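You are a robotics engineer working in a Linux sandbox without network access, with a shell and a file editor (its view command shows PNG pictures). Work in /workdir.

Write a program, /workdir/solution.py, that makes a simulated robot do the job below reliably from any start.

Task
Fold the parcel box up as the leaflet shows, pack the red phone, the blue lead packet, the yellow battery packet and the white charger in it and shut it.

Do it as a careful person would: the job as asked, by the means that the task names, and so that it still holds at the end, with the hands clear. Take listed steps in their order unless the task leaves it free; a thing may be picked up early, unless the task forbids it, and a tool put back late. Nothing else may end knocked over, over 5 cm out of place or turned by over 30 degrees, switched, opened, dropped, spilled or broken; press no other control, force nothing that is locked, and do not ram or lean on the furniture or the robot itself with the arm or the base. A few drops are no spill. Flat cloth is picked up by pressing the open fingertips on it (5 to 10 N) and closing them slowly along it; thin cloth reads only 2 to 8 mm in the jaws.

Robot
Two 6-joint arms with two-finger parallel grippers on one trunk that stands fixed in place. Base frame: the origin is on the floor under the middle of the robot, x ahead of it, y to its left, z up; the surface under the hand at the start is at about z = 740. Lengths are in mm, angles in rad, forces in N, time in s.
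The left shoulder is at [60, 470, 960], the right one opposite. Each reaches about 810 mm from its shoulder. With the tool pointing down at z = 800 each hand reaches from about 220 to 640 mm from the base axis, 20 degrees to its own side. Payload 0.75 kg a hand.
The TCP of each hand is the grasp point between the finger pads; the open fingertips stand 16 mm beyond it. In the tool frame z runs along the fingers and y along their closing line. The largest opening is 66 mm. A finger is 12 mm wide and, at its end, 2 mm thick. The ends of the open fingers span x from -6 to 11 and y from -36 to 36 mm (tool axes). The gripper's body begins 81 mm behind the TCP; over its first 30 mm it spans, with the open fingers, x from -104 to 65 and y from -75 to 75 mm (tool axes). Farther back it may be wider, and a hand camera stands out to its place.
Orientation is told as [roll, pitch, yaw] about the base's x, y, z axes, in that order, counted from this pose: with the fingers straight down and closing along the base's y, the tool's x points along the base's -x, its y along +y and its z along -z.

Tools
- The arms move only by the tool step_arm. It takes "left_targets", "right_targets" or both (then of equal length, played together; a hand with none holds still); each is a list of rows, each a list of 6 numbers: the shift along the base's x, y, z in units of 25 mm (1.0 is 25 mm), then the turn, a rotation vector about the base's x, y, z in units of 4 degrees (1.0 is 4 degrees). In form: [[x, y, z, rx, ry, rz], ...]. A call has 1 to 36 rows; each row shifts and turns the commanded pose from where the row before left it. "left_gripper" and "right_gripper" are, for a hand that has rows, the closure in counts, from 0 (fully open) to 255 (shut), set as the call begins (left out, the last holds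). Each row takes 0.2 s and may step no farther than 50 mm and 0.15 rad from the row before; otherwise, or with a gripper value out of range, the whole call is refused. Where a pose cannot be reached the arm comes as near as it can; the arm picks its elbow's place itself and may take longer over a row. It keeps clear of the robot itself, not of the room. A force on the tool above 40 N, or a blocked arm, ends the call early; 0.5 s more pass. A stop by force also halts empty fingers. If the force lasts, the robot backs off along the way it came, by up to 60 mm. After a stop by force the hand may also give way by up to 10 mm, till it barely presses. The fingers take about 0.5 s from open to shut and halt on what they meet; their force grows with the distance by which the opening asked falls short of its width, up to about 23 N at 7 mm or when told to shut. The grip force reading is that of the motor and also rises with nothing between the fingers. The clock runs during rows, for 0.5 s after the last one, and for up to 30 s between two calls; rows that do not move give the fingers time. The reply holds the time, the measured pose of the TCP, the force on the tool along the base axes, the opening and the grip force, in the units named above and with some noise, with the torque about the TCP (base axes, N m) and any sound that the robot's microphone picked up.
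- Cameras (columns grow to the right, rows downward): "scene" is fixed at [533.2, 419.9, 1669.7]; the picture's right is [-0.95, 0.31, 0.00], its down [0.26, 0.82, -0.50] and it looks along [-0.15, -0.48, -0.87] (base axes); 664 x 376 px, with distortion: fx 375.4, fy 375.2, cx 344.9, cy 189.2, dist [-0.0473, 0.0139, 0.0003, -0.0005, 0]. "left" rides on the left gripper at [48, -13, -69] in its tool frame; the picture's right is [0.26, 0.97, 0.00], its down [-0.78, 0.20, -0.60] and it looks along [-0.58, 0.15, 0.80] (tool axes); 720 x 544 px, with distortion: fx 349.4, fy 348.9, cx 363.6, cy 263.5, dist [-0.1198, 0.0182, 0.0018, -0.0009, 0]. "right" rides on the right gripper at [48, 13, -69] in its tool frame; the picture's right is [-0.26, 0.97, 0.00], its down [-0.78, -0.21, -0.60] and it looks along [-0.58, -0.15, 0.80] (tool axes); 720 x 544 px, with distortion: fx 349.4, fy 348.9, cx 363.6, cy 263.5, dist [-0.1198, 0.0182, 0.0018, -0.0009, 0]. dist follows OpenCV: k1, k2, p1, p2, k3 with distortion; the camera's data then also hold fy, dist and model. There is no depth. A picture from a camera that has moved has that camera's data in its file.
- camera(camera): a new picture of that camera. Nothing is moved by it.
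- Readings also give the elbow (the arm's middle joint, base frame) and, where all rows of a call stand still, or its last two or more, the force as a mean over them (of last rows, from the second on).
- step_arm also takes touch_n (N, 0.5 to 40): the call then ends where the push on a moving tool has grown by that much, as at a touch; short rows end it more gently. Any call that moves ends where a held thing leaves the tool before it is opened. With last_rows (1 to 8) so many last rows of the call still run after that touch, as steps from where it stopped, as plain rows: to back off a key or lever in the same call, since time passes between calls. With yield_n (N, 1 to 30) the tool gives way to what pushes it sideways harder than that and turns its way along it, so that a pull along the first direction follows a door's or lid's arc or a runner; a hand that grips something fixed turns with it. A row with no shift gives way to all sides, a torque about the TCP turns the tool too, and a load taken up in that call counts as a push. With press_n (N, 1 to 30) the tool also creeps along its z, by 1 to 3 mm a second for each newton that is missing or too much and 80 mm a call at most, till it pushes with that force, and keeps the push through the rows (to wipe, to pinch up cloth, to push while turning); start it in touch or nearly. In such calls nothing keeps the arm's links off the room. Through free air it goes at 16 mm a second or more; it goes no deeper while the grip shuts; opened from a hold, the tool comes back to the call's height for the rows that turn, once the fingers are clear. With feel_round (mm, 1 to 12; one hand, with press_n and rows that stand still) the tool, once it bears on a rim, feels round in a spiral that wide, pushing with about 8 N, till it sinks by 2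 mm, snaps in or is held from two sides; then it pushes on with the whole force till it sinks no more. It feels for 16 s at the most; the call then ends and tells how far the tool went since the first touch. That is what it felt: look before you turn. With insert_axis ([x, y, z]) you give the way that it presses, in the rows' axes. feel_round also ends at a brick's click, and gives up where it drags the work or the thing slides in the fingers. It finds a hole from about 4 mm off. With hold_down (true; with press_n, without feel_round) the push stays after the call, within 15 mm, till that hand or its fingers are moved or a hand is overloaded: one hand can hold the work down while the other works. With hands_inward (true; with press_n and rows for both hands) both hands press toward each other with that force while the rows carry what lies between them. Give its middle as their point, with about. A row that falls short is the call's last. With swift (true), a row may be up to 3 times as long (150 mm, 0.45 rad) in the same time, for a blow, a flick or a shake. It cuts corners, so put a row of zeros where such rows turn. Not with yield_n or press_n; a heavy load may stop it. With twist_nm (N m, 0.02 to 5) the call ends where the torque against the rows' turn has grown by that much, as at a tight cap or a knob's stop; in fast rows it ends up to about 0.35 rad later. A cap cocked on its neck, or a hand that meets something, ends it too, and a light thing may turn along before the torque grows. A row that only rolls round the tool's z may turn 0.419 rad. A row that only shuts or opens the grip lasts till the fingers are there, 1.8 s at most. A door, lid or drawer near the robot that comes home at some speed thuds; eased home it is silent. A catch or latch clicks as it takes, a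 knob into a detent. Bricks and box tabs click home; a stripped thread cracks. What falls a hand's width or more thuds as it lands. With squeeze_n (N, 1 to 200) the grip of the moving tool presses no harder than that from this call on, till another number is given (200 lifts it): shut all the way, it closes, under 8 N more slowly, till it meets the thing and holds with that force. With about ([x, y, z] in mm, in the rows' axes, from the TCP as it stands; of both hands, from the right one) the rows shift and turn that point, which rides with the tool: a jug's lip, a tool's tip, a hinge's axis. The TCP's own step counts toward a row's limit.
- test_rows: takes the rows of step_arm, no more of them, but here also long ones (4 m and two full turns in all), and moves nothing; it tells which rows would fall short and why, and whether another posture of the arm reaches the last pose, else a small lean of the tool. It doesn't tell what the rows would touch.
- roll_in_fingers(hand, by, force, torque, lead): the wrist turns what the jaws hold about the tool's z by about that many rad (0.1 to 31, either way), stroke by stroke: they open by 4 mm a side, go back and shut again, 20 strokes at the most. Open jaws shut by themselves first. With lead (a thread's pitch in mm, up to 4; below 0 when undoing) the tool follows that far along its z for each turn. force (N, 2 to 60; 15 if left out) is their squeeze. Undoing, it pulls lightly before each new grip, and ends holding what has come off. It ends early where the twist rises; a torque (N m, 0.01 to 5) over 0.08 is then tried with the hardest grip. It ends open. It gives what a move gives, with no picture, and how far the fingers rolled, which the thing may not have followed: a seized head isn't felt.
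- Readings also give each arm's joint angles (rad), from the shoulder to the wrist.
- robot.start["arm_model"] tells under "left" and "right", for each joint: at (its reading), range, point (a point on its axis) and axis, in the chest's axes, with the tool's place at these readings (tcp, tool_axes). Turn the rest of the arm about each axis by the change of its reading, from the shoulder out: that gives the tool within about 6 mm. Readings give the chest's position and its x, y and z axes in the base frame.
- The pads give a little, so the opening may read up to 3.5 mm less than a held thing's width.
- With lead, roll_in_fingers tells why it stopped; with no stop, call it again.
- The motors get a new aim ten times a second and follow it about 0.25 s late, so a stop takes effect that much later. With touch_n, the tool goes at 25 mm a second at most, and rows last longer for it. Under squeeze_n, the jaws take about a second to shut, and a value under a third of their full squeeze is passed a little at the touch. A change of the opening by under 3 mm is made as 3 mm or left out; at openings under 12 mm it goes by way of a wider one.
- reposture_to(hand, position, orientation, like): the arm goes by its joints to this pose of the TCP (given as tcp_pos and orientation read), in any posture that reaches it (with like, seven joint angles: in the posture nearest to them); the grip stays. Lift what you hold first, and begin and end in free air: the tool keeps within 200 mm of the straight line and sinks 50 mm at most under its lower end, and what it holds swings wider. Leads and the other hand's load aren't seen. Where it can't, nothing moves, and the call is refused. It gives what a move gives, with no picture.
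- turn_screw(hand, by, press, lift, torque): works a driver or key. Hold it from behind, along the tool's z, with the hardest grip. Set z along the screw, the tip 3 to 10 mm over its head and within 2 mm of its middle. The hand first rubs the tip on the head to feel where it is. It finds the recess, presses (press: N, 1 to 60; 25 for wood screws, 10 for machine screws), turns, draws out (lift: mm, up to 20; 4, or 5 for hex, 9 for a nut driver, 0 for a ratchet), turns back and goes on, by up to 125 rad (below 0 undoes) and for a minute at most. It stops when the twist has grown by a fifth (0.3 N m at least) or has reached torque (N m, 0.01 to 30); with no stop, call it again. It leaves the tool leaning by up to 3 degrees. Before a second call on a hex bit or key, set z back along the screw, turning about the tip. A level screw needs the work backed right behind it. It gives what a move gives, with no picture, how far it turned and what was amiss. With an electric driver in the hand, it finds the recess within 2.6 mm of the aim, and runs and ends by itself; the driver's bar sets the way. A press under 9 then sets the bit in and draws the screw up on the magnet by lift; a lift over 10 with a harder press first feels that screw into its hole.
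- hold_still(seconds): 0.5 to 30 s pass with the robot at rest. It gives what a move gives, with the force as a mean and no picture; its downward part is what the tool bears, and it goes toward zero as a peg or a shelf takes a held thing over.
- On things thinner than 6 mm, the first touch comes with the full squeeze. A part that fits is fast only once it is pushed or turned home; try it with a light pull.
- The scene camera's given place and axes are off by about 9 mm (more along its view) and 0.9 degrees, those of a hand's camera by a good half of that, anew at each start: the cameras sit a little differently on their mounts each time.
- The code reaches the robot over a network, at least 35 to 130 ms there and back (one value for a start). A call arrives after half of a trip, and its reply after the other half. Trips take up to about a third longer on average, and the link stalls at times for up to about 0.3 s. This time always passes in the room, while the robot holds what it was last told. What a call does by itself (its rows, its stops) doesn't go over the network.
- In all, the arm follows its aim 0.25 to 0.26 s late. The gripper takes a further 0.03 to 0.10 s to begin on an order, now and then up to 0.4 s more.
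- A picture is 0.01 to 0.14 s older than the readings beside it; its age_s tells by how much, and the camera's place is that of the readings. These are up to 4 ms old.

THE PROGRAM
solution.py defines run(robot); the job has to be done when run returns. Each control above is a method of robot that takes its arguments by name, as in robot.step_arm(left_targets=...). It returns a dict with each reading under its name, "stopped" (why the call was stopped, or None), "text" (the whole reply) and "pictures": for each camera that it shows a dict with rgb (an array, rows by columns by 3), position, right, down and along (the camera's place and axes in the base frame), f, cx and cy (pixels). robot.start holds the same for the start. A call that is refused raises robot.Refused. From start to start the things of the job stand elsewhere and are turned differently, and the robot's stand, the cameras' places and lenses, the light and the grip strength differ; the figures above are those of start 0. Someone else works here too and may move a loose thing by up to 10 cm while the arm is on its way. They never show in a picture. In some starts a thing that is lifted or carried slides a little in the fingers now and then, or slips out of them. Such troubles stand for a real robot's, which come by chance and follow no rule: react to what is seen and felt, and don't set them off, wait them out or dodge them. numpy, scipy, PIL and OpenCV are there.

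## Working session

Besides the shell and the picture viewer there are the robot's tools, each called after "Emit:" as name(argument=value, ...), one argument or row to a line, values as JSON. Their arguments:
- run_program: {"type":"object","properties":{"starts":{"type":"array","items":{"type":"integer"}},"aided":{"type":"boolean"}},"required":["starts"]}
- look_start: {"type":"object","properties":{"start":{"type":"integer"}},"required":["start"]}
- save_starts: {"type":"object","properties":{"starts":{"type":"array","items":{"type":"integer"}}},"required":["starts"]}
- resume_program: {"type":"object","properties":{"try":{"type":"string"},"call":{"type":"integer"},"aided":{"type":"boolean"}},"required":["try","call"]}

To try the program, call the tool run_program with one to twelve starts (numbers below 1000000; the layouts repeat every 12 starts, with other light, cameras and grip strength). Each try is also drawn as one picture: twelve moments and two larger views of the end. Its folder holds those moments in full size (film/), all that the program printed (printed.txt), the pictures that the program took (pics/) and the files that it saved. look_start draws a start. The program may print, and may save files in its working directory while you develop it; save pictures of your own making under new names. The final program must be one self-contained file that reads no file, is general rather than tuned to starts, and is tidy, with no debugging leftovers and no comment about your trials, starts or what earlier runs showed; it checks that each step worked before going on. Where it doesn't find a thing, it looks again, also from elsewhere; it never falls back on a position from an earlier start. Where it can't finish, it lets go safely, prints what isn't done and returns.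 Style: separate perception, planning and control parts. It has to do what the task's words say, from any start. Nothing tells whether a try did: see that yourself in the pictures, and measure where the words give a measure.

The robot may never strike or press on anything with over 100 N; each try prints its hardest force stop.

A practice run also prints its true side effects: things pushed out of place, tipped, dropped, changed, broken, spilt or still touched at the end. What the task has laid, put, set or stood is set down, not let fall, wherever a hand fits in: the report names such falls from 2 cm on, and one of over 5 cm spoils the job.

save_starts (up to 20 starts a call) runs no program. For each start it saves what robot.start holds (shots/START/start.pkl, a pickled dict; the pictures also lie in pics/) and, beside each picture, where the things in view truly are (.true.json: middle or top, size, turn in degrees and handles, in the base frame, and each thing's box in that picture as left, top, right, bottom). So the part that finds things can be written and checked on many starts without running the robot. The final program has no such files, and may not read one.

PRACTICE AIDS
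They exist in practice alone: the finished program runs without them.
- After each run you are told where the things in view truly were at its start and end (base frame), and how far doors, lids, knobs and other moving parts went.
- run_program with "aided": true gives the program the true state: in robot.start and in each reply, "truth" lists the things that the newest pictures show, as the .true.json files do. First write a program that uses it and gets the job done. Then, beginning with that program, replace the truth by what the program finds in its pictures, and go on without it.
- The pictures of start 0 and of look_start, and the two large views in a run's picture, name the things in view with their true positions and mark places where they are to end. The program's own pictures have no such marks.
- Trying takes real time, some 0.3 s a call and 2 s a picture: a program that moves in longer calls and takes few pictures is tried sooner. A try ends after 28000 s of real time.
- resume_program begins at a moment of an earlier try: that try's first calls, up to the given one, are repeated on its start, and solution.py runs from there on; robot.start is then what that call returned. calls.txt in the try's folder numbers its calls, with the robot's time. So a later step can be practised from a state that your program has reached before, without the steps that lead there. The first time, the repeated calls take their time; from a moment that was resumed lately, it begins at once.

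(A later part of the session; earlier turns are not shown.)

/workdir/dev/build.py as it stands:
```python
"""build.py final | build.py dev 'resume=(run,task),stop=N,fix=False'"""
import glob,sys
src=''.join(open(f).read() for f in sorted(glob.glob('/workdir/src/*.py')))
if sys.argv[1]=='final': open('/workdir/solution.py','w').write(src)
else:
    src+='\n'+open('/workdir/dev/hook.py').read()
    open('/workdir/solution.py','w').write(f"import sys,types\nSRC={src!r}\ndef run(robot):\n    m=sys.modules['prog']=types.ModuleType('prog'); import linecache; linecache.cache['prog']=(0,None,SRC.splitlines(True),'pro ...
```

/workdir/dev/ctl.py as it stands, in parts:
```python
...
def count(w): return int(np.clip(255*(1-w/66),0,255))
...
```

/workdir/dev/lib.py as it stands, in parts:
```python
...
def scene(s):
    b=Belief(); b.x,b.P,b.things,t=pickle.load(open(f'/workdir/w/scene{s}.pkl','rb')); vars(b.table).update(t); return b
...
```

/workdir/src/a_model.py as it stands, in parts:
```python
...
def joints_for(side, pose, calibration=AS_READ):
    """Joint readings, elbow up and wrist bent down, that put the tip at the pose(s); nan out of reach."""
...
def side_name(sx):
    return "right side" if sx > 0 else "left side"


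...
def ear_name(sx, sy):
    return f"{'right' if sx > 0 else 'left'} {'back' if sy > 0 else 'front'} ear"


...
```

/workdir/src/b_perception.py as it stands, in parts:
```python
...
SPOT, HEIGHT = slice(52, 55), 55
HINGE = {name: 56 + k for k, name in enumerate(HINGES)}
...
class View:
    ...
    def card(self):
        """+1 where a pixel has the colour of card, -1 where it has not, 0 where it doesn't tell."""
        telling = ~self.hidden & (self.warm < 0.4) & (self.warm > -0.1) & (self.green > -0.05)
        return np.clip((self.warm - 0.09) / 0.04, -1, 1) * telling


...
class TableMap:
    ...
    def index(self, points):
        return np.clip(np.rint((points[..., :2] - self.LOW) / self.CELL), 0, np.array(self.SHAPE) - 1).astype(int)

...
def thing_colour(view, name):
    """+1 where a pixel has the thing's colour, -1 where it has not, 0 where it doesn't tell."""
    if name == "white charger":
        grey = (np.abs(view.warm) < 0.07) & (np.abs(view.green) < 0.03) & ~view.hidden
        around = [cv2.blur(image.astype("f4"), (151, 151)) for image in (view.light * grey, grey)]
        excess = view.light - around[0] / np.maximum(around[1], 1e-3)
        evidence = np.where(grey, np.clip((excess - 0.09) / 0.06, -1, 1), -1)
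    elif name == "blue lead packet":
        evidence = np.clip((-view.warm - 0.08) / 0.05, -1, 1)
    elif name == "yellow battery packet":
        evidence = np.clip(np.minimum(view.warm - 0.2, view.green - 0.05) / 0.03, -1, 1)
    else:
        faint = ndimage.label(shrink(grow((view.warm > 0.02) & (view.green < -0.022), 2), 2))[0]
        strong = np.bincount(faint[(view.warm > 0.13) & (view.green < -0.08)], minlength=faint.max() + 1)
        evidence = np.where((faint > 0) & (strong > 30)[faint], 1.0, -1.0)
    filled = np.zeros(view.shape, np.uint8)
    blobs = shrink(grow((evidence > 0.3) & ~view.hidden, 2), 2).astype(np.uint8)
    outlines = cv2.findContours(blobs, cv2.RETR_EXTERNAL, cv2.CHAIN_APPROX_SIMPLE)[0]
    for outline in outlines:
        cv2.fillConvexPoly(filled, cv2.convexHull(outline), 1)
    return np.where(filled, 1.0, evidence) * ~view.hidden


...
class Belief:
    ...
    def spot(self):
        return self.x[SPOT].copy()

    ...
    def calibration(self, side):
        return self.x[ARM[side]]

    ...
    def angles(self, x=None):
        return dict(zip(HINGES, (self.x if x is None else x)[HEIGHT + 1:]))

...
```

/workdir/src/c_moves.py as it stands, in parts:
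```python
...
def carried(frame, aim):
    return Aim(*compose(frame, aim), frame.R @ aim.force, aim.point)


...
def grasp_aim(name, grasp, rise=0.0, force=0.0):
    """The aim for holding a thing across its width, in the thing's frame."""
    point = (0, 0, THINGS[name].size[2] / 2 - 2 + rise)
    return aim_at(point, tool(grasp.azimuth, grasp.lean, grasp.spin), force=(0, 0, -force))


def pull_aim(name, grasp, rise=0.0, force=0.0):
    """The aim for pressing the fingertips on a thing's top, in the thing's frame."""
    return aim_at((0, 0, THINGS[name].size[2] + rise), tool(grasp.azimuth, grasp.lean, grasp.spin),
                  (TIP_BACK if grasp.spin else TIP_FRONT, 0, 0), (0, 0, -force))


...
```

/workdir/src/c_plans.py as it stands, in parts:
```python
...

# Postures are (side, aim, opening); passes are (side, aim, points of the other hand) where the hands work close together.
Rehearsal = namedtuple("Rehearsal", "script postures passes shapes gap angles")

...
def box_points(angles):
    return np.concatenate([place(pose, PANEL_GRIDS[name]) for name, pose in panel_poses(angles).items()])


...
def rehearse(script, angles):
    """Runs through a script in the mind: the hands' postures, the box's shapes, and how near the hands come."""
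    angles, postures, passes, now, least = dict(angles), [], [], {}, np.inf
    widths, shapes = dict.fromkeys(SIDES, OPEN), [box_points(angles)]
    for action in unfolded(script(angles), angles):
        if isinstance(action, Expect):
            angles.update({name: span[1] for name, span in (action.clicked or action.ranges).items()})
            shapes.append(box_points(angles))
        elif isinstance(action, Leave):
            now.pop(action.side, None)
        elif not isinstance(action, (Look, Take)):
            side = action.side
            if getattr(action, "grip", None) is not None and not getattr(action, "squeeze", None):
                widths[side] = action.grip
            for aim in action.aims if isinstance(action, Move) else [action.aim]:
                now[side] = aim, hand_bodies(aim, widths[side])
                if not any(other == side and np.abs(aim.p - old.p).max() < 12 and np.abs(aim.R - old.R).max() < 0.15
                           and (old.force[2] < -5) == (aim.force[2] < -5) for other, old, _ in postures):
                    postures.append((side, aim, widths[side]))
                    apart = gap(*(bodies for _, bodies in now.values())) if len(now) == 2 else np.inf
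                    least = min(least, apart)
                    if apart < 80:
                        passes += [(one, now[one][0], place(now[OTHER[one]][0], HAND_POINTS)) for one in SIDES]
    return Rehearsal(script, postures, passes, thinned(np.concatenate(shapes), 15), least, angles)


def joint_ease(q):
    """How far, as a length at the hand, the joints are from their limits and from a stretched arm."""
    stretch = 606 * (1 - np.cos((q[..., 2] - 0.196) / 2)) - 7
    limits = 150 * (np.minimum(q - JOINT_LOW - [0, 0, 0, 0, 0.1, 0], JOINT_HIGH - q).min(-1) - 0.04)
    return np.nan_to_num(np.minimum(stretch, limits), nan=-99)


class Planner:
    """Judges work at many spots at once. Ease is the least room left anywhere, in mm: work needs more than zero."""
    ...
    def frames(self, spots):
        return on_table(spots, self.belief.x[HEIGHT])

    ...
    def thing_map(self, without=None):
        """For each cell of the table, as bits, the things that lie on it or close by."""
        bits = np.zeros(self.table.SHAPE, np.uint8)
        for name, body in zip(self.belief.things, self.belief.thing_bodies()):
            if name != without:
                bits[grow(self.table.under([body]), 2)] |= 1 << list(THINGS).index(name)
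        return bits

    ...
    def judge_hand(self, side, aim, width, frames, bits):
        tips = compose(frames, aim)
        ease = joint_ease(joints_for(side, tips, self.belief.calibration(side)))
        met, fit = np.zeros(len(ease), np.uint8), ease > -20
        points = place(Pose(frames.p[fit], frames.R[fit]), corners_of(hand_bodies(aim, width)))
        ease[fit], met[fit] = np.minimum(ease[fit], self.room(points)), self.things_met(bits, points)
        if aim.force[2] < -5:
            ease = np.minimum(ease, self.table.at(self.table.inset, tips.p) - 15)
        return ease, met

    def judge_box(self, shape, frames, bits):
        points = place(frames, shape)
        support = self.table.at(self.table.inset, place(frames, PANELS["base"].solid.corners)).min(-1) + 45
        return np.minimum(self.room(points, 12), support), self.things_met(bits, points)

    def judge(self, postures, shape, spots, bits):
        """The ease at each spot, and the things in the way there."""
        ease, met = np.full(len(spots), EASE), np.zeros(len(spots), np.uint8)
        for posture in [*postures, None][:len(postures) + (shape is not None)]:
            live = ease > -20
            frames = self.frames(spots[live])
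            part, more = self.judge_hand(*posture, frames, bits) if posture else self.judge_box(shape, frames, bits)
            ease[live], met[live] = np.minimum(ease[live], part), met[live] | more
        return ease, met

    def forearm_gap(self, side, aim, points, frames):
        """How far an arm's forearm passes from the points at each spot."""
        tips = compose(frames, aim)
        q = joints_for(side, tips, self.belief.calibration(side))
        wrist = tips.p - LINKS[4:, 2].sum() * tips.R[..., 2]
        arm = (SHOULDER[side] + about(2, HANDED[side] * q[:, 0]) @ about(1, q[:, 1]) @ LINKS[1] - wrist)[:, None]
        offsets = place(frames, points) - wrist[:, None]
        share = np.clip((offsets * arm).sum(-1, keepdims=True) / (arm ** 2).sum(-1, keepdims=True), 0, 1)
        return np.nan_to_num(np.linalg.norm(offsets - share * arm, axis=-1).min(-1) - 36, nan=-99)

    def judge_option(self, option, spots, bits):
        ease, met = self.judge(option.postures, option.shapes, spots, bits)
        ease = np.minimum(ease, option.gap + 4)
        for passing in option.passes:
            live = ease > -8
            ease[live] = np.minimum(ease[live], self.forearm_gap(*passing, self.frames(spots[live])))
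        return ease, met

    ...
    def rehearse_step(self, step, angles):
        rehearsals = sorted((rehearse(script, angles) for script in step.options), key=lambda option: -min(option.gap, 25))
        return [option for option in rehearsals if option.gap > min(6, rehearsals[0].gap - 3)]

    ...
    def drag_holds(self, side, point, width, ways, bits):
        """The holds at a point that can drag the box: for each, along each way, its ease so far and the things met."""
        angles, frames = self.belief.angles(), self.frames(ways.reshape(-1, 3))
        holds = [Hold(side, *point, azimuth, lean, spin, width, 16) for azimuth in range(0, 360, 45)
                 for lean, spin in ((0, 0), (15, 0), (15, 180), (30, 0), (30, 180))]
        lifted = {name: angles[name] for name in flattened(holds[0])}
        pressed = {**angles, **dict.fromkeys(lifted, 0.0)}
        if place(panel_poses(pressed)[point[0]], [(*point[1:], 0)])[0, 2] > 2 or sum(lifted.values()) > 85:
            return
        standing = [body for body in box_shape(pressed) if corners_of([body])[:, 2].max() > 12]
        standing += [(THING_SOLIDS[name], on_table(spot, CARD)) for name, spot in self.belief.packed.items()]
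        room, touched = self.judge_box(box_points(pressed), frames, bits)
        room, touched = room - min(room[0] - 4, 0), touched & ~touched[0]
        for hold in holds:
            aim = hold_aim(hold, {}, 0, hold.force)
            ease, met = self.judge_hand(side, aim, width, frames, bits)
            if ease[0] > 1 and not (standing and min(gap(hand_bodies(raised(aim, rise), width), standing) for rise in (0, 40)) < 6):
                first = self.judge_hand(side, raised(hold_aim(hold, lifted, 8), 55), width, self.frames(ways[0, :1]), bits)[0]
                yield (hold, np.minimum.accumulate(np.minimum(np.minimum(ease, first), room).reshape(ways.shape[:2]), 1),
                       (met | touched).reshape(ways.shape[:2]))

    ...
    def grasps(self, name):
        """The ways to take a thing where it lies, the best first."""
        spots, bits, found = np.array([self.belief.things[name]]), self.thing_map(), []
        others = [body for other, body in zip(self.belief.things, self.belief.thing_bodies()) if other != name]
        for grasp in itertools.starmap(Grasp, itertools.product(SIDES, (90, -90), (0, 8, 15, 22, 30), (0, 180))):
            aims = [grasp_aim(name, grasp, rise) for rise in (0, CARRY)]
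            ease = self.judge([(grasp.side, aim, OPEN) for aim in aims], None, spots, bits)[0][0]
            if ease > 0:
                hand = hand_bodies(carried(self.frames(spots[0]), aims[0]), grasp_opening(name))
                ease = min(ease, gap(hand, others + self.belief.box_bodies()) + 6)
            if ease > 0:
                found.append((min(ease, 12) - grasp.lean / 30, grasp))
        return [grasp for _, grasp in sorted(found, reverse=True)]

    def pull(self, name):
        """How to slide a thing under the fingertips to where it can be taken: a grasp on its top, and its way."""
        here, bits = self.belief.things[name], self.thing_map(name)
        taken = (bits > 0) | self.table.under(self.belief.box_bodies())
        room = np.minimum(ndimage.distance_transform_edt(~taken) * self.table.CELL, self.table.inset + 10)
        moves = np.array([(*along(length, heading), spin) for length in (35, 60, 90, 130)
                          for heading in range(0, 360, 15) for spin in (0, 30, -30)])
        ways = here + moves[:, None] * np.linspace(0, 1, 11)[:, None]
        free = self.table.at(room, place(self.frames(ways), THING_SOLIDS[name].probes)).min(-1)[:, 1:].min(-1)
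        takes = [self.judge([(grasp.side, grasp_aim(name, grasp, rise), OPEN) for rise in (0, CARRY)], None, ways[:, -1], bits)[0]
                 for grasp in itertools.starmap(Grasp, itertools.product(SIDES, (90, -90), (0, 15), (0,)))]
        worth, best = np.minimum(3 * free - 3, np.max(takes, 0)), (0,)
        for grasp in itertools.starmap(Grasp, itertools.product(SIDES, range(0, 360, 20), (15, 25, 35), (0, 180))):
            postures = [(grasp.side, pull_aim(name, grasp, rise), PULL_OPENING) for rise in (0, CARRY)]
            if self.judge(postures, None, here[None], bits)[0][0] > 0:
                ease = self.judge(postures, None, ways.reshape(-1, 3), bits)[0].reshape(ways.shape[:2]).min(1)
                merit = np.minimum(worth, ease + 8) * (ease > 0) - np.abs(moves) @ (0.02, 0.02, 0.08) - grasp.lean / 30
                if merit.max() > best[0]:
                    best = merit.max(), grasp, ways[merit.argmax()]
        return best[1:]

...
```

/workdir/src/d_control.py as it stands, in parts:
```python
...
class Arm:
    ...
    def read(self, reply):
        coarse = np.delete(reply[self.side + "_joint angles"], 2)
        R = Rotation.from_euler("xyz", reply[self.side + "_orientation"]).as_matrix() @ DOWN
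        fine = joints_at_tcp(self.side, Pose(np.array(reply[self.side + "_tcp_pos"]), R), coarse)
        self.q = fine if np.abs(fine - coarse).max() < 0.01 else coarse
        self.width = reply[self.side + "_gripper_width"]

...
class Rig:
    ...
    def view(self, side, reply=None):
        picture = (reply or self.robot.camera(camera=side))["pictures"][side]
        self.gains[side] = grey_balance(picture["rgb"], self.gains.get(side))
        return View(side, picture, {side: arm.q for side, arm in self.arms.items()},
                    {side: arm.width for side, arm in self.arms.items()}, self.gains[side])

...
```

View /workdir/w/a.png

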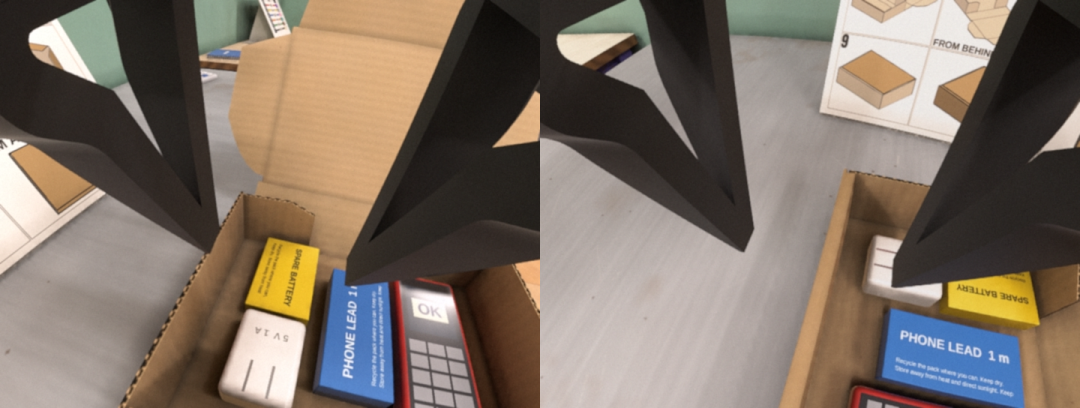

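```bash
cd /workdir && python - <<'E'
p='/workdir/src/b_perception.py'; s=open(p).read()
a='''        grey = (np.abs(view.warm) < 0.07) & (np.abs(view.green) < 0.03) & ~view.hidden
        around = [cv2.blur(image.astype("f4"), (151, 151)) for image in (view.light * grey, grey)]
'''
b='''        grey = (np.abs(view.warm - 0.01) < 0.08) & (np.abs(view.green) < 0.03) & ~view.hidden
        ground = grey | (view.card() > 0)
        around = [cv2.blur(image.astype("f4"), (151, 151)) for image in (view.light * ground, ground)]
'''
assert a in s; s=s.replace(a,b); open(p,'w').write(s)
E
cat > w/t11.py <<'E'
exec(open('/workdir/dev/lib.py').read())
b=scene(11); b.things={}; b.x[SPOT]=356,65,178
for k,v in {'front wall':90,'wall top':86,'inner wall':93,'right wing':101,'left wing':14}.items(): b.x[HINGE[k]]=v
for sx in (1,-1):
    b.x[HINGE[side_name(sx)]]=90
    for sy in (1,-1): b.x[HINGE[ear_name(sx,sy)]]=90
b.x[HINGE['left wing']]=0
pl=Planner(b); R=pl.rehearse_step(CLOSING[1],b.angles())
for o in R:
    print(o.gap,pl.judge_option(o,b.spot[None],pl.thing_map())[0])
    for side,aim,w in o.postures:
        q=joints_for(side,carried(b.frame,aim),b.calibration(side))
        if side=='right': print('  ',aim.p.round(),q.round(2).tolist(),round(float(joint_ease(q))))
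    break
E
python w/t11.py; python dev/build.py dev 'fix=False,most=5'
```

```text
5.999420447829436 [10.]
   [-120.  253.   46.] [0.57, 0.69, 1.41, 0.09, 1.06, 2.23] 74
   [-120.  253.    9.] [0.57, 0.76, 1.42, 0.09, 0.98, 2.23] 64
   [-120.  253.    1.] [0.57, 0.77, 1.42, 0.09, 0.96, 2.23] 61
   [-113.  253.   12.] [0.69, 0.61, 1.76, -0.36, 0.54, 2.69] 48
   [-110.  253.   17.] [0.77, 0.57, 1.91, -0.98, 0.44, -2.93] 12
   [-115.  253.    9.] [0.65, 0.64, 1.67, -0.16, 0.64, 2.49] 76
   [-104.  253.    5.] [0.59, 0.73, 1.49, 0.09, 0.93, 2.24] 68
   [-99. 253.  18.] [0.6, 0.69, 1.51, 0.09, 0.94, 2.25] 73
   [-83. 253.  31.] [0.62, 0.63, 1.58, 0.09, 0.94, 2.27] 83
   [-69. 253.  35.] [0.63, 0.59, 1.63, 0.09, 0.92, 2.29] 88
   [-52. 253.  35.] [0.66, 0.56, 1.7, 0.09, 0.89, 2.31] 93
   [-37. 253.  24.] [0.68, 0.56, 1.75, 0.1, 0.84, 2.33] 94
   [-30. 253.  10.] [0.69, 0.58, 1.78, 0.1, 0.79, 2.34] 91
   [-53. 253.  58.] [0.66, 0.52, 1.68, 0.09, 0.95, 2.31] 100
   [-80. 253.  95.] [0.62, 0.51, 1.55, 0.09, 1.09, 2.28] 101
```

```bash
cd /workdir && python - <<'E'
p='/workdir/src/c_plans.py'; s=open(p).read()
def rep(a,b,n=1):
    global s
    assert s.count(a)>=1,a
    s=s.replace(a,b)
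rep('''# Postures are (side, aim, opening); passes are (side, aim, points of the other hand) where the hands work close together.
''','''# A stage of a hand's work; a joined one has to be reached from the one before without the wrist swinging round.
Posture = namedtuple("Posture", "side aim width joined", defaults=(False,))
# Passes are (side, aim, points of the other hand) where the hands work close together.
''')
rep('''    widths, shapes = dict.fromkeys(SIDES, OPEN), [box_points(angles)]
''','''    widths, joined, shapes = dict.fromkeys(SIDES, OPEN), dict.fromkeys(SIDES, False), [box_points(angles)]
''')
rep('''            side = action.side
            if getattr''','''            side = action.side
            joined[side] &= not isinstance(action, Approach)
            if getattr''')
rep('''for other, old, _ in postures):
                    postures.append((side, aim, widths[side]))
''','''for other, old, *_ in postures):
                    postures.append(Posture(side, aim, widths[side], joined[side]))
                    joined[side] = True
''')
rep('''        ease = joint_ease(joints_for(side, tips, self.belief.calibration(side)))
        met, fit''','''        q = joints_for(side, tips, self.belief.calibration(side))
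        ease = joint_ease(q)
        met, fit''')
rep('''tips.p) - 15)
        return ease, met
''','''tips.p) - 15)
        return ease, met, q
''')
i=s.index("        for posture in [*postures, None]"); j=s.index("        return ease, met\n",i)
s=s[:i]+'''        last = {side: np.zeros((len(spots), 6)) for side in SIDES}
        for side, aim, width, joined in postures:
            live = ease > -20
            part, more, q = self.judge_hand(side, aim, width, self.frames(spots[live]), bits)
            part[joined & (np.abs(q - last[side][live]).max(1) > np.pi)] = -99
            ease[live], met[live], last[side][live] = np.minimum(ease[live], part), met[live] | more, q
        if shape is not None:
            live = ease > -20
            part, more = self.judge_box(shape, self.frames(spots[live]), bits)
            ease[live], met[live] = np.minimum(ease[live], part), met[live] | more
'''+s[j:]
rep("ease, met = self.judge_hand(side, aim, width, frames, bits)\n","ease, met, q = self.judge_hand(side, aim, width, frames, bits)\n            ease[np.abs(q[:, 5] - q[0, 5]) > np.pi] = -99\n")
rep("[(grasp.side, aim, OPEN) for aim in aims]","[Posture(grasp.side, aim, OPEN) for aim in aims]")
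rep("[(grasp.side, grasp_aim(name, grasp, rise), OPEN) for","[Posture(grasp.side, grasp_aim(name, grasp, rise), OPEN) for")
rep("[(grasp.side, pull_aim(name, grasp, rise), PULL_OPENING) for","[Posture(grasp.side, pull_aim(name, grasp, rise), PULL_OPENING) for")
open(p,'w').write(s)
E
timeout 300 python dev/dry2.py 11 ; python dev/build.py dev 'fix=False,most=5'
```

```text
== 11 [ 430. -115.  178.] calls 294 rows 3296 pics 80 t23
  drag r base0,0 az270 l0 s0 -> [ 404. -130.  178.]
  drag r base0,0 az270 l0 s0 -> [404. -40. 178.]
  drag r base-60,0 az180 l15 s0 -> [380. -10. 178.]
  drag r back wall60,115 az90 l0 s0 -> [428.  95. 178.]
fold in the right wing t3 gap/room [ 4.  20.2]
fold in the left wing t1 gap/room [ 4. 11.]
  drag r back wall60,115 az90 l0 s0 -> [416.  65. 178.]
```

Emit:
run_program(
  starts=[7,4,9,0,10,8],
  aided=true,
)

```text
start 7: the program ran to its end; ended at 341 s after 151 calls; force stops 0; side effects: none; picture: runs/054_start7/film.png
truly, at the start (base frame, mm): parcel box middle [374.0, -13.0, 741.0], turned -173.0 degrees; red phone middle [289.0, 369.0, 748.0], turned -99.0 degrees; parcel box inside top [375.0, -14.0, 743.0], turned -173.0 degrees; blue lead packet middle [414.0, 263.0, 750.0], turned 144.0 degrees; yellow battery packet middle [570.0, 366.0, 748.0], turned 21.0 degrees; white charger middle [302.0, 276.0, 752.0], turned 53.0 degrees; parcel box right side middle [246.0, -28.0, 741.0], turned to 0.0 degrees (shut 90.0, open 0.0); parcel box right front ear middle [233.0, 79.0, 741.0], turned to -0.0 degrees (shut 90.0, open 0.0); parcel box front wall middle [361.0, 96.0, 741.0], turned to -0.0 degrees (shut 90.0, open 0.0); parcel box wall top middle [358.0, 127.0, 741.0], turned to -0.0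 degrees (shut 90.0, open 0.0); parcel box right back ear middle [259.0, -135.0, 741.0], turned to 0.0 degrees (shut 90.0, open 0.0); parcel box inner wall middle [354.0, 157.0, 741.0], turned to -0.0 degrees (shut 90.0, open 0.0); parcel box back wall middle [387.0, -121.0, 741.0], turned to -0.0 degrees (shut 90.0, open 0.0); parcel box left side middle [503.0, 3.0, 741.0], turned to 0.0 degrees (shut 90.0, open 0.0); parcel box left front ear middle [490.0, 110.0, 741.0], turned to -0.0 degrees (shut 90.0, open 0.0); parcel box right lid wing middle [283.0, -242.0, 741.0], turned to 0.0 degrees (shut 90.0, open 0.0)
truly, at the end (base frame, mm): parcel box middle [394.0, -166.0, 741.0], turned -180.0 degrees; red phone middle [289.0, 369.0, 748.0], turned -99.0 degrees; parcel box inside top [394.0, -168.0, 743.0], turned -180.0 degrees; blue lead packet middle [414.0, 263.0, 750.0], turned 144.0 degrees; yellow battery packet middle [570.0, 366.0, 748.0], turned 21.0 degrees; white charger middle [302.0, 276.0, 752.0], turned 53.0 degrees; parcel box right back ear middle [282.0, -272.0, 769.0], turned to -20.5 degrees (shut 90.0, open 0.0); parcel box right lid wing middle [277.0, -383.0, 742.0], turned to 0.2 degrees (shut 90.0, open 0.0); parcel box lid middle [395.0, -379.0, 742.0], turned to -0.0 degrees (shut 90.0, open 0.0); parcel box lid flap middle [395.0, -479.0, 742.0], turned to 0.3 degrees (shut 90.0, open 0.0); parcel box back wall middle [395.0, -275.0, 742.0], turned to 0.0 degrees (shut 90.0, open 0.0); parcel box right side middle [292.0, -166.0, 769.0], turned to 87.7 degrees (shut 90.0, open 0.0)
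truly, parts that move: parcel box right side turns from 90 (shut) to 0 (open) degrees: 0 at the start, 0 to 150.6 on the way, 87.7 at the end; parcel box right front ear turns from 90 (shut) to 0 (open) degrees: -0 at the start, -43.1 to 0.1 on the way, -20.6 at the end; parcel box front wall turns from 90 (shut) to 0 (open) degrees: -0 at the start, -0.1 to 0.2 on the way, 0.1 at the end; parcel box wall top turns from 90 (shut) to 0 (open) degrees: -0 at the start, -0.1 to -0 on the way, -0.1 at the end; parcel box right back ear turns from 90 (shut) to 0 (open) degrees: 0 at the start, -43.1 to 0.2 on the way, -20.5 at the end; parcel box inner wall turns from 90 (shut) to 0 (open) degrees: -0 at the start, -0 to 0.1 on the way, 0.1 at the end; parcel box back wall turns from 90 (shut) to 0 (open) degrees: -0 at the start, -0 to 0.1 on the way, 0 at the end; parcel box left side turns from 90 (shut) to 0 (open) degrees: 0 at the start, 0 to 35.2 on the way, 15.8 at the end
FAILED in 2 Trouble('could not fold up the left side')

start 4: the program ran to its end; ended at 352 s after 163 calls; force stops 0; side effects: none; picture: runs/054_start4/film.png
truly, at the start (base frame, mm): parcel box middle [411.0, -31.0, 741.0], turned 153.0 degrees; red phone middle [316.0, 262.0, 748.0], turned -175.0 degrees; parcel box inside top [410.0, -33.0, 743.0], turned 153.0 degrees; blue lead packet middle [455.0, 350.0, 750.0], turned -151.0 degrees; yellow battery packet middle [593.0, 163.0, 748.0], turned -94.0 degrees; white charger middle [544.0, 335.0, 752.0], turned 88.0 degrees; parcel box right back ear middle [247.0, -69.0, 741.0], turned to 0.0 degrees (shut 90.0, open 0.0); parcel box right side middle [296.0, 27.0, 741.0], turned to 0.0 degrees (shut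 90.0, open 0.0); parcel box back wall middle [362.0, -128.0, 741.0], turned to -0.0 degrees (shut 90.0, open 0.0); parcel box right lid wing middle [208.0, -171.0, 741.0], turned to 0.0 degrees (shut 90.0, open 0.0); parcel box right front ear middle [345.0, 123.0, 741.0], turned to -0.0 degrees (shut 90.0, open 0.0); parcel box lid middle [315.0, -221.0, 741.0], turned to -0.0 degrees (shut 90.0, open 0.0); parcel box front wall middle [460.0, 66.0, 741.0], turned to -0.0 degrees (shut 90.0, open 0.0); parcel box wall top middle [474.0, 94.0, 741.0], turned to -0.0 degrees (shut 90.0, open 0.0); parcel box left back ear middle [477.0, -185.0, 741.0], turned to 0.0 degrees (shut 90.0, open 0.0); parcel box left side middle [526.0, -89.0, 741.0], turned to 0.0 degrees (shut 90.0, open 0.0)
truly, at the end (base frame, mm): parcel box middle [411.0, -119.0, 741.0], turned 178.0 degrees; red phone middle [316.0, 262.0, 748.0], turned -175.0 degrees; parcel box inside top [411.0, -120.0, 743.0], turned 178.0 degrees; blue lead packet middle [455.0, 350.0, 750.0], turned -151.0 degrees; yellow battery packet middle [593.0, 163.0, 748.0], turned -94.0 degrees; white charger middle [544.0, 335.0, 752.0], turned 88.0 degrees; parcel box right lid wing middle [286.0, -331.0, 742.0], turned to 0.3 degrees (shut 90.0, open 0.0); parcel box lid flap middle [401.0, -431.0, 742.0], turned to 0.6 degrees (shut 90.0, open 0.0); parcel box lid middle [405.0, -332.0, 741.0], turned to 0.0 degrees (shut 90.0, open 0.0); parcel box right back ear middle [336.0, -195.0, 769.0], turned to 89.7 degrees (shut 90.0, open 0.0); parcel box back wall middle [408.0, -228.0, 741.0], turned to 0.0 degrees (shut 90.0, open 0.0)
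truly, parts that move: parcel box right back ear turns from 90 (shut) to 0 (open) degrees: 0 at the start, -46.2 to 155.7 on the way, 89.7 at the end; parcel box right side turns from 90 (shut) to 0 (open) degrees: 0 at the start, 0 to 151.4 on the way, 89.3 at the end; parcel box back wall turns from 90 (shut) to 0 (open) degrees: -0 at the start, -1.1 to 0.1 on the way, 0 at the end; parcel box right lid wing turns from 90 (shut) to 0 (open) degrees: 0 at the start, 0 to 0.4 on the way, 0.3 at the end; parcel box right front ear turns from 90 (shut) to 0 (open) degrees: -0 at the start, -46.3 to -0 on the way, -21.9 at the end; parcel box lid turns from 90 (shut) to 0 (open) degrees: -0 at the start, -0 to 0.1 on the way, 0 at the end; parcel box front wall turns from 90 (shut) to 0 (open) degrees: -0 at the start, -0.1 to 0.7 on the way, 0.2 at the end; parcel box wall top turns from 90 (shut) to 0 (open) degrees: -0 at the start, -0.2 to 0.4 on the way, 0.4 at the end
Trying again: the box can't be made out.
FAILED in 5 Trouble("the right front ear can't be made out")

start 9: the program ran to its end; ended at 282 s after 124 calls; force stops 0; side effects: none; picture: runs/054_start9/film.png
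truly, at the start (base frame, mm): parcel box middle [432.0, -58.0, 741.0], turned 178.0 degrees; red phone middle [352.0, 243.0, 748.0], turned -120.0 degrees; parcel box inside top [432.0, -60.0, 743.0], turned 178.0 degrees; blue lead packet middle [475.0, 364.0, 750.0], turned 57.0 degrees; yellow battery packet middle [589.0, 261.0, 748.0], turned 152.0 degrees; white charger middle [463.0, 276.0, 752.0], turned 46.0 degrees; parcel box right side middle [303.0, -53.0, 741.0], turned to 0.0 degrees (shut 90.0, open 0.0); parcel box right front ear middle [307.0, 55.0, 741.0], turned to -0.0 degrees (shut 90.0, open 0.0); parcel box right back ear middle [298.0, -160.0, 741.0], turned to 0.0 degrees (shut 90.0, open 0.0); parcel box front wall middle [436.0, 51.0, 741.0], turned to -0.0 degrees (shut 90.0, open 0.0); parcel box wall top middle [437.0, 82.0, 741.0], turned to -0.0 degrees (shut 90.0, open 0.0); parcel box inner wall middle [438.0, 112.0, 741.0], turned to -0.0 degrees (shut 90.0, open 0.0); parcel box back wall middle [427.0, -167.0, 741.0], turned to -0.0 degrees (shut 90.0, open 0.0); parcel box right lid wing middle [305.0, -270.0, 741.0], turned to 0.0 degrees (shut 90.0, open 0.0); parcel box left side middle [561.0, -63.0, 741.0], turned to 0.0 degrees (shut 90.0, open 0.0); parcel box left front ear middle [565.0, 44.0, 741.0], turned to -0.0 degrees (shut 90.0, open 0.0)
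truly, at the end (base frame, mm): parcel box middle [395.0, -113.0, 741.0], turned 179.0 degrees; red phone middle [352.0, 243.0, 748.0], turned -120.0 degrees; parcel box inside top [395.0, -115.0, 743.0], turned 179.0 degrees; blue lead packet middle [475.0, 364.0, 750.0], turned 57.0 degrees; yellow battery packet middle [589.0, 261.0, 748.0], turned 152.0 degrees; white charger middle [463.0, 276.0, 752.0], turned 46.0 degrees; parcel box right lid wing middle [272.0, -327.0, 742.0], turned to 0.0 degrees (shut 90.0, open 0.0); parcel box lid flap middle [387.0, -426.0, 742.0], turned to 0.0 degrees (shut 90.0, open 0.0); parcel box lid middle [390.0, -327.0, 741.0], turned to 0.0 degrees (shut 90.0, open 0.0); parcel box back wall middle [392.0, -223.0, 741.0], turned to -0.0 degrees (shut 90.0, open 0.0)
truly, parts that move: parcel box right side turns from 90 (shut) to 0 (open) degrees: 0 at the start, 0 to 149.2 on the way, 87.4 at the end; parcel box right front ear turns from 90 (shut) to 0 (open) degrees: -0 at the start, -37.3 to -0 on the way, -16.7 at the end; parcel box right back ear turns from 90 (shut) to 0 (open) degrees: 0 at the start, -37.3 to 0.1 on the way, -16.7 at the end; parcel box front wall turns from 90 (shut) to 0 (open) degrees: -0 at the start, -0 to 0.2 on the way, 0.2 at the end; parcel box wall top turns from 90 (shut) to 0 (open) degrees: -0 at the start, -0 to -0 on the way, -0 at the end; parcel box inner wall turns from 90 (shut) to 0 (open) degrees: -0 at the start, -0 to -0 on the way, -0 at the end; parcel box back wall turns from 90 (shut) to 0 (open) degrees: -0 at the start, -0 to 0.1 on the way, -0 at the end; parcel box right lid wing turns from 90 (shut) to 0 (open) degrees: 0 at the start, 0 to 0 on the way, 0 at the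 end
FAILED in 2 Trouble('could not fold up the left side')

start 0: the program ran to its end; ended at 78 s after 25 calls; force stops 0; side effects: none; picture: runs/054_start0/film.png
truly, at the start (base frame, mm): parcel box middle [303.0, -151.0, 741.0], turned 115.0 degrees; red phone middle [639.0, 120.0, 748.0], turned 115.0 degrees; parcel box inside top [302.0, -152.0, 743.0], turned 115.0 degrees; blue lead packet middle [553.0, 205.0, 750.0], turned 30.0 degrees; yellow battery packet middle [612.0, -126.0, 748.0], turned -28.0 degrees; white charger middle [531.0, 45.0, 752.0], turned -153.0 degrees; parcel box front wall middle [402.0, -105.0, 741.0], turned to -0.0 degrees (shut 90.0, open 0.0); parcel box right front ear middle [346.0, 11.0, 741.0], turned to -0.0 degrees (shut 90.0, open 0.0); parcel box left side middle [358.0, -268.0, 741.0], turned to 0.0 degrees (shut 90.0, open 0.0); parcel box back wall middle [204.0, -198.0, 741.0], turned to -0.0 degrees (shut 90.0, open 0.0); parcel box wall top middle [430.0, -92.0, 741.0], turned to -0.0 degrees (shut 90.0, open 0.0); parcel box right side middle [249.0, -35.0, 741.0], turned to 0.0 degrees (shut 90.0, open 0.0); parcel box left front ear middle [455.0, -223.0, 741.0], turned to -0.0 degrees (shut 90.0, open 0.0); parcel box inner wall middle [458.0, -79.0, 741.0], turned to -0.0 degrees (shut 90.0, open 0.0); parcel box left back ear middle [261.0, -314.0, 741.0], turned to 0.0 degrees (shut 90.0, open 0.0); parcel box right back ear middle [151.0, -80.0, 741.0], turned to 0.0 degrees (shut 90.0, open 0.0)
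truly, at the end (base frame, mm): parcel box middle [303.0, -151.0, 741.0], turned 115.0 degrees; red phone middle [639.0, 120.0, 748.0], turned 115.0 degrees; parcel box inside top [302.0, -152.0, 743.0], turned 115.0 degrees; blue lead packet middle [553.0, 205.0, 750.0], turned 30.0 degrees; yellow battery packet middle [612.0, -126.0, 748.0], turned -28.0 degrees; white charger middle [531.0, 45.0, 752.0], turned -153.0 degrees; parcel box left back ear middle [261.0, -314.0, 741.0], turned to 0.0 degrees (shut 90.0, open 0.0); parcel box left side middle [358.0, -268.0, 741.0], turned to 0.0 degrees (shut 90.0, open 0.0); parcel box left lid wing middle [157.0, -350.0, 741.0], turned to 0.0 degrees (shut 90.0, open 0.0); box leaflet middle [605.0, -436.0, 873.0], turned -131.0 degrees
truly, parts that move: parcel box front wall turns from 90 (shut) to 0 (open) degrees: -0 at the start, -0 to -0 on the way, -0 at the end; parcel box right front ear turns from 90 (shut) to 0 (open) degrees: -0 at the start, -0 to -0 on the way, -0 at the end; parcel box left side turns from 90 (shut) to 0 (open) degrees: 0 at the start, 0 to 0 on the way, 0 at the end; parcel box back wall turns from 90 (shut) to 0 (open) degrees: -0 at the start, -0 to -0 on the way, -0 at the end; parcel box wall top turns from 90 (shut) to 0 (open) degrees: -0 at the start, -0 to -0 on the way, -0 at the end; parcel box right side turns from 90 (shut) to 0 (open) degrees: 0 at the start, 0 to 0 on the way, 0 at the end; parcel box left front ear turns from 90 (shut) to 0 (open) degrees: -0 at the start, -0 to -0 on the way, -0 at the end; parcel box inner wall turns from 90 (shut) to 0 (open) degrees: -0 at the start, -0 to -0 on the way, -0 at the end
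Trying again: no hand can take the red phone.
Trying again: no hand can take the red phone.
Trying again: no hand can take the red phone.
Trying again: no hand can take the red phone.
FAILED in 1 Trouble('could not fold up the right side')

start 10: the program ran to its end; ended at 777 s after 342 calls; force stops 2, the hardest at 40 N; side effects: none; picture: runs/054_start10/film.png
truly, at the start (base frame, mm): parcel box middle [449.0, -155.0, 741.0], turned -150.0 degrees; red phone middle [376.0, 125.0, 748.0], turned -96.0 degrees; parcel box inside top [450.0, -157.0, 743.0], turned -150.0 degrees; blue lead packet middle [428.0, 242.0, 750.0], turned -59.0 degrees; yellow battery packet middle [541.0, 215.0, 748.0], turned 153.0 degrees; white charger middle [325.0, 251.0, 752.0], turned -58.0 degrees; parcel box front wall middle [394.0, -61.0, 741.0], turned to -0.0 degrees (shut 90.0, open 0.0); parcel box wall top middle [379.0, -34.0, 741.0], turned to -0.0 degrees (shut 90.0, open 0.0); parcel box inner wall middle [364.0, -8.0, 741.0], turned to -0.0 degrees (shut 90.0, open 0.0); parcel box right front ear middle [283.0, -126.0, 741.0], turned to -0.0 degrees (shut 90.0, open 0.0); parcel box right side middle [337.0, -220.0, 741.0], turned to 0.0 degrees (shut 90.0, open 0.0); parcel box left front ear middle [507.0, 2.0, 741.0], turned to -0.0 degrees (shut 90.0, open 0.0); parcel box left side middle [561.0, -91.0, 741.0], turned to 0.0 degrees (shut 90.0, open 0.0); parcel box back wall middle [503.0, -250.0, 741.0], turned to -0.0 degrees (shut 90.0, open 0.0); parcel box right back ear middle [391.0, -313.0, 741.0], turned to 0.0 degrees (shut 90.0, open 0.0); parcel box left back ear middle [614.0, -184.0, 741.0], turned to 0.0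 degrees (shut 90.0, open 0.0)
truly, at the end (base frame, mm): parcel box middle [393.0, -11.0, 742.0], turned 135.0 degrees; red phone middle [378.0, 383.0, 748.0], turned -91.0 degrees; parcel box inside top [392.0, -12.0, 743.0], turned 135.0 degrees; blue lead packet middle [428.0, 242.0, 750.0], turned -59.0 degrees; yellow battery packet middle [560.0, 245.0, 748.0], turned -180.0 degrees; white charger middle [325.0, 251.0, 752.0], turned -58.0 degrees; parcel box left lid wing middle [324.0, -248.0, 742.0], turned to 0.3 degrees (shut 90.0, open 0.0)
truly, parts that move: parcel box front wall turns from 90 (shut) to 0 (open) degrees: -0 at the start, -0.2 to 90.6 on the way, 48.8 at the end; parcel box wall top turns from 90 (shut) to 0 (open) degrees: -0 at the start, -0.1 to 69.6 on the way, 37.7 at the end; parcel box inner wall turns from 90 (shut) to 0 (open) degrees: -0 at the start, -4.5 to 154.6 on the way, 63.2 at the end; parcel box right front ear turns from 90 (shut) to 0 (open) degrees: -0 at the start, -39.8 to 156.4 on the way, 88.4 at the end; parcel box right side turns from 90 (shut) to 0 (open) degrees: 0 at the start, 0 to 149.7 on the way, 77.1 at the end; parcel box left front ear turns from 90 (shut) to 0 (open) degrees: -0 at the start, -70.7 to 155.9 on the way, 89 at the end; parcel box left side turns from 90 (shut) to 0 (open) degrees: 0 at the start, 0 to 158.9 on the way, 91 at the end; parcel box back wall turns from 90 (shut) to 0 (open) degrees: -0 at the start, -1.2 to 1.1 on the way, -0 at the end
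Trying again: stopped in row 8 (right hand): the force on the tool passed its limit at 40 N (the readings are from after the stop).
Trying again: the inner wall can't be made out.
Trying again: stopped in row 3 (right hand): the force on the tool passed its limit at 40 N (the readings are from after the stop).
FAILED in 9 Trouble("the wall top can't be made out")

start 8: the program ran to its end; ended at 273 s after 120 calls; force stops 2, the hardest at 40 N; side effects: none; picture: runs/054_start8/film.png
truly, at the start (base frame, mm): parcel box middle [379.0, -165.0, 741.0], turned 166.0 degrees; red phone middle [420.0, 102.0, 748.0], turned -102.0 degrees; parcel box inside top [379.0, -167.0, 743.0], turned 166.0 degrees; blue lead packet middle [426.0, 278.0, 750.0], turned 21.0 degrees; yellow battery packet middle [565.0, 122.0, 748.0], turned -43.0 degrees; white charger middle [275.0, 238.0, 752.0], turned -142.0 degrees; parcel box right front ear middle [279.0, -30.0, 741.0], turned to -0.0 degrees (shut 90.0, open 0.0); parcel box right side middle [254.0, -135.0, 741.0], turned to 0.0 degrees (shut 90.0, open 0.0); parcel box front wall middle [405.0, -59.0, 741.0], turned to -0.0 degrees (shut 90.0, open 0.0); parcel box wall top middle [412.0, -29.0, 741.0], turned to -0.0 degrees (shut 90.0, open 0.0); parcel box inner wall middle [419.0, 1.0, 741.0], turned to -0.0 degrees (shut 90.0, open 0.0); parcel box right back ear middle [229.0, -239.0, 741.0], turned to 0.0 degrees (shut 90.0, open 0.0); parcel box back wall middle [354.0, -271.0, 741.0], turned to -0.0 degrees (shut 90.0, open 0.0); parcel box left front ear middle [530.0, -91.0, 741.0], turned to -0.0 degrees (shut 90.0, open 0.0); parcel box left side middle [505.0, -195.0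, 741.0], turned to 0.0 degrees (shut 90.0, open 0.0); parcel box right lid wing middle [214.0, -348.0, 741.0], turned to 0.0 degrees (shut 90.0, open 0.0)
truly, at the end (base frame, mm): parcel box middle [387.0, -61.0, 742.0], turned 169.0 degrees; red phone middle [597.0, 362.0, 748.0], turned -120.0 degrees; parcel box inside top [387.0, -63.0, 743.0], turned 169.0 degrees; blue lead packet middle [297.0, 422.0, 750.0], turned 0.0 degrees; yellow battery packet middle [438.0, 402.0, 748.0], turned -89.0 degrees; white charger middle [258.0, 323.0, 752.0], turned -92.0 degrees; parcel box lid flap middle [327.0, -368.0, 742.0], turned to 0.6 degrees (shut 90.0, open 0.0); parcel box lid middle [347.0, -270.0, 741.0], turned to 0.0 degrees (shut 90.0, open 0.0); parcel box right lid wing middle [230.0, -251.0, 742.0], turned to 1.2 degrees (shut 90.0, open 0.0); parcel box left lid wing middle [462.0, -296.0, 742.0], turned to 0.4 degrees (shut 90.0, open 0.0)
truly, parts that move: parcel box right front ear turns from 90 (shut) to 0 (open) degrees: -0 at the start, -0 to -0 on the way, 0 at the end; parcel box right side turns from 90 (shut) to 0 (open) degrees: 0 at the start, 0 to 0.2 on the way, 0.2 at the end; parcel box front wall turns from 90 (shut) to 0 (open) degrees: -0 at the start, -0.1 to -0 on the way, -0 at the end; parcel box wall top turns from 90 (shut) to 0 (open) degrees: -0 at the start, -0.1 to -0 on the way, -0.1 at the end; parcel box inner wall turns from 90 (shut) to 0 (open) degrees: -0 at the start, -0 to 0.2 on the way, 0.1 at the end; parcel box right back ear turns from 90 (shut) to 0 (open) degrees: 0 at the start, 0 to 0.2 on the way, 0.2 at the end; parcel box back wall turns from 90 (shut) to 0 (open) degrees: -0 at the start,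 -0.1 to -0 on the way, -0 at the end; parcel box left front ear turns from 90 (shut) to 0 (open) degrees: -0 at the start, -0 to -0 on the way, 0 at the end
Trying again: the fingers missed the white charger.
Trying again: the white charger has been moved.
Trying again: stopped in row 6 (right hand): the force on the tool passed its limit at 40 N (the readings are from after the stop).
Trying again: stopped in row 8 (right hand): the force on the tool passed its limit at 40 N (the readings are from after the stop).
FAILED in 1 Trouble('could not fold up the right side')
```

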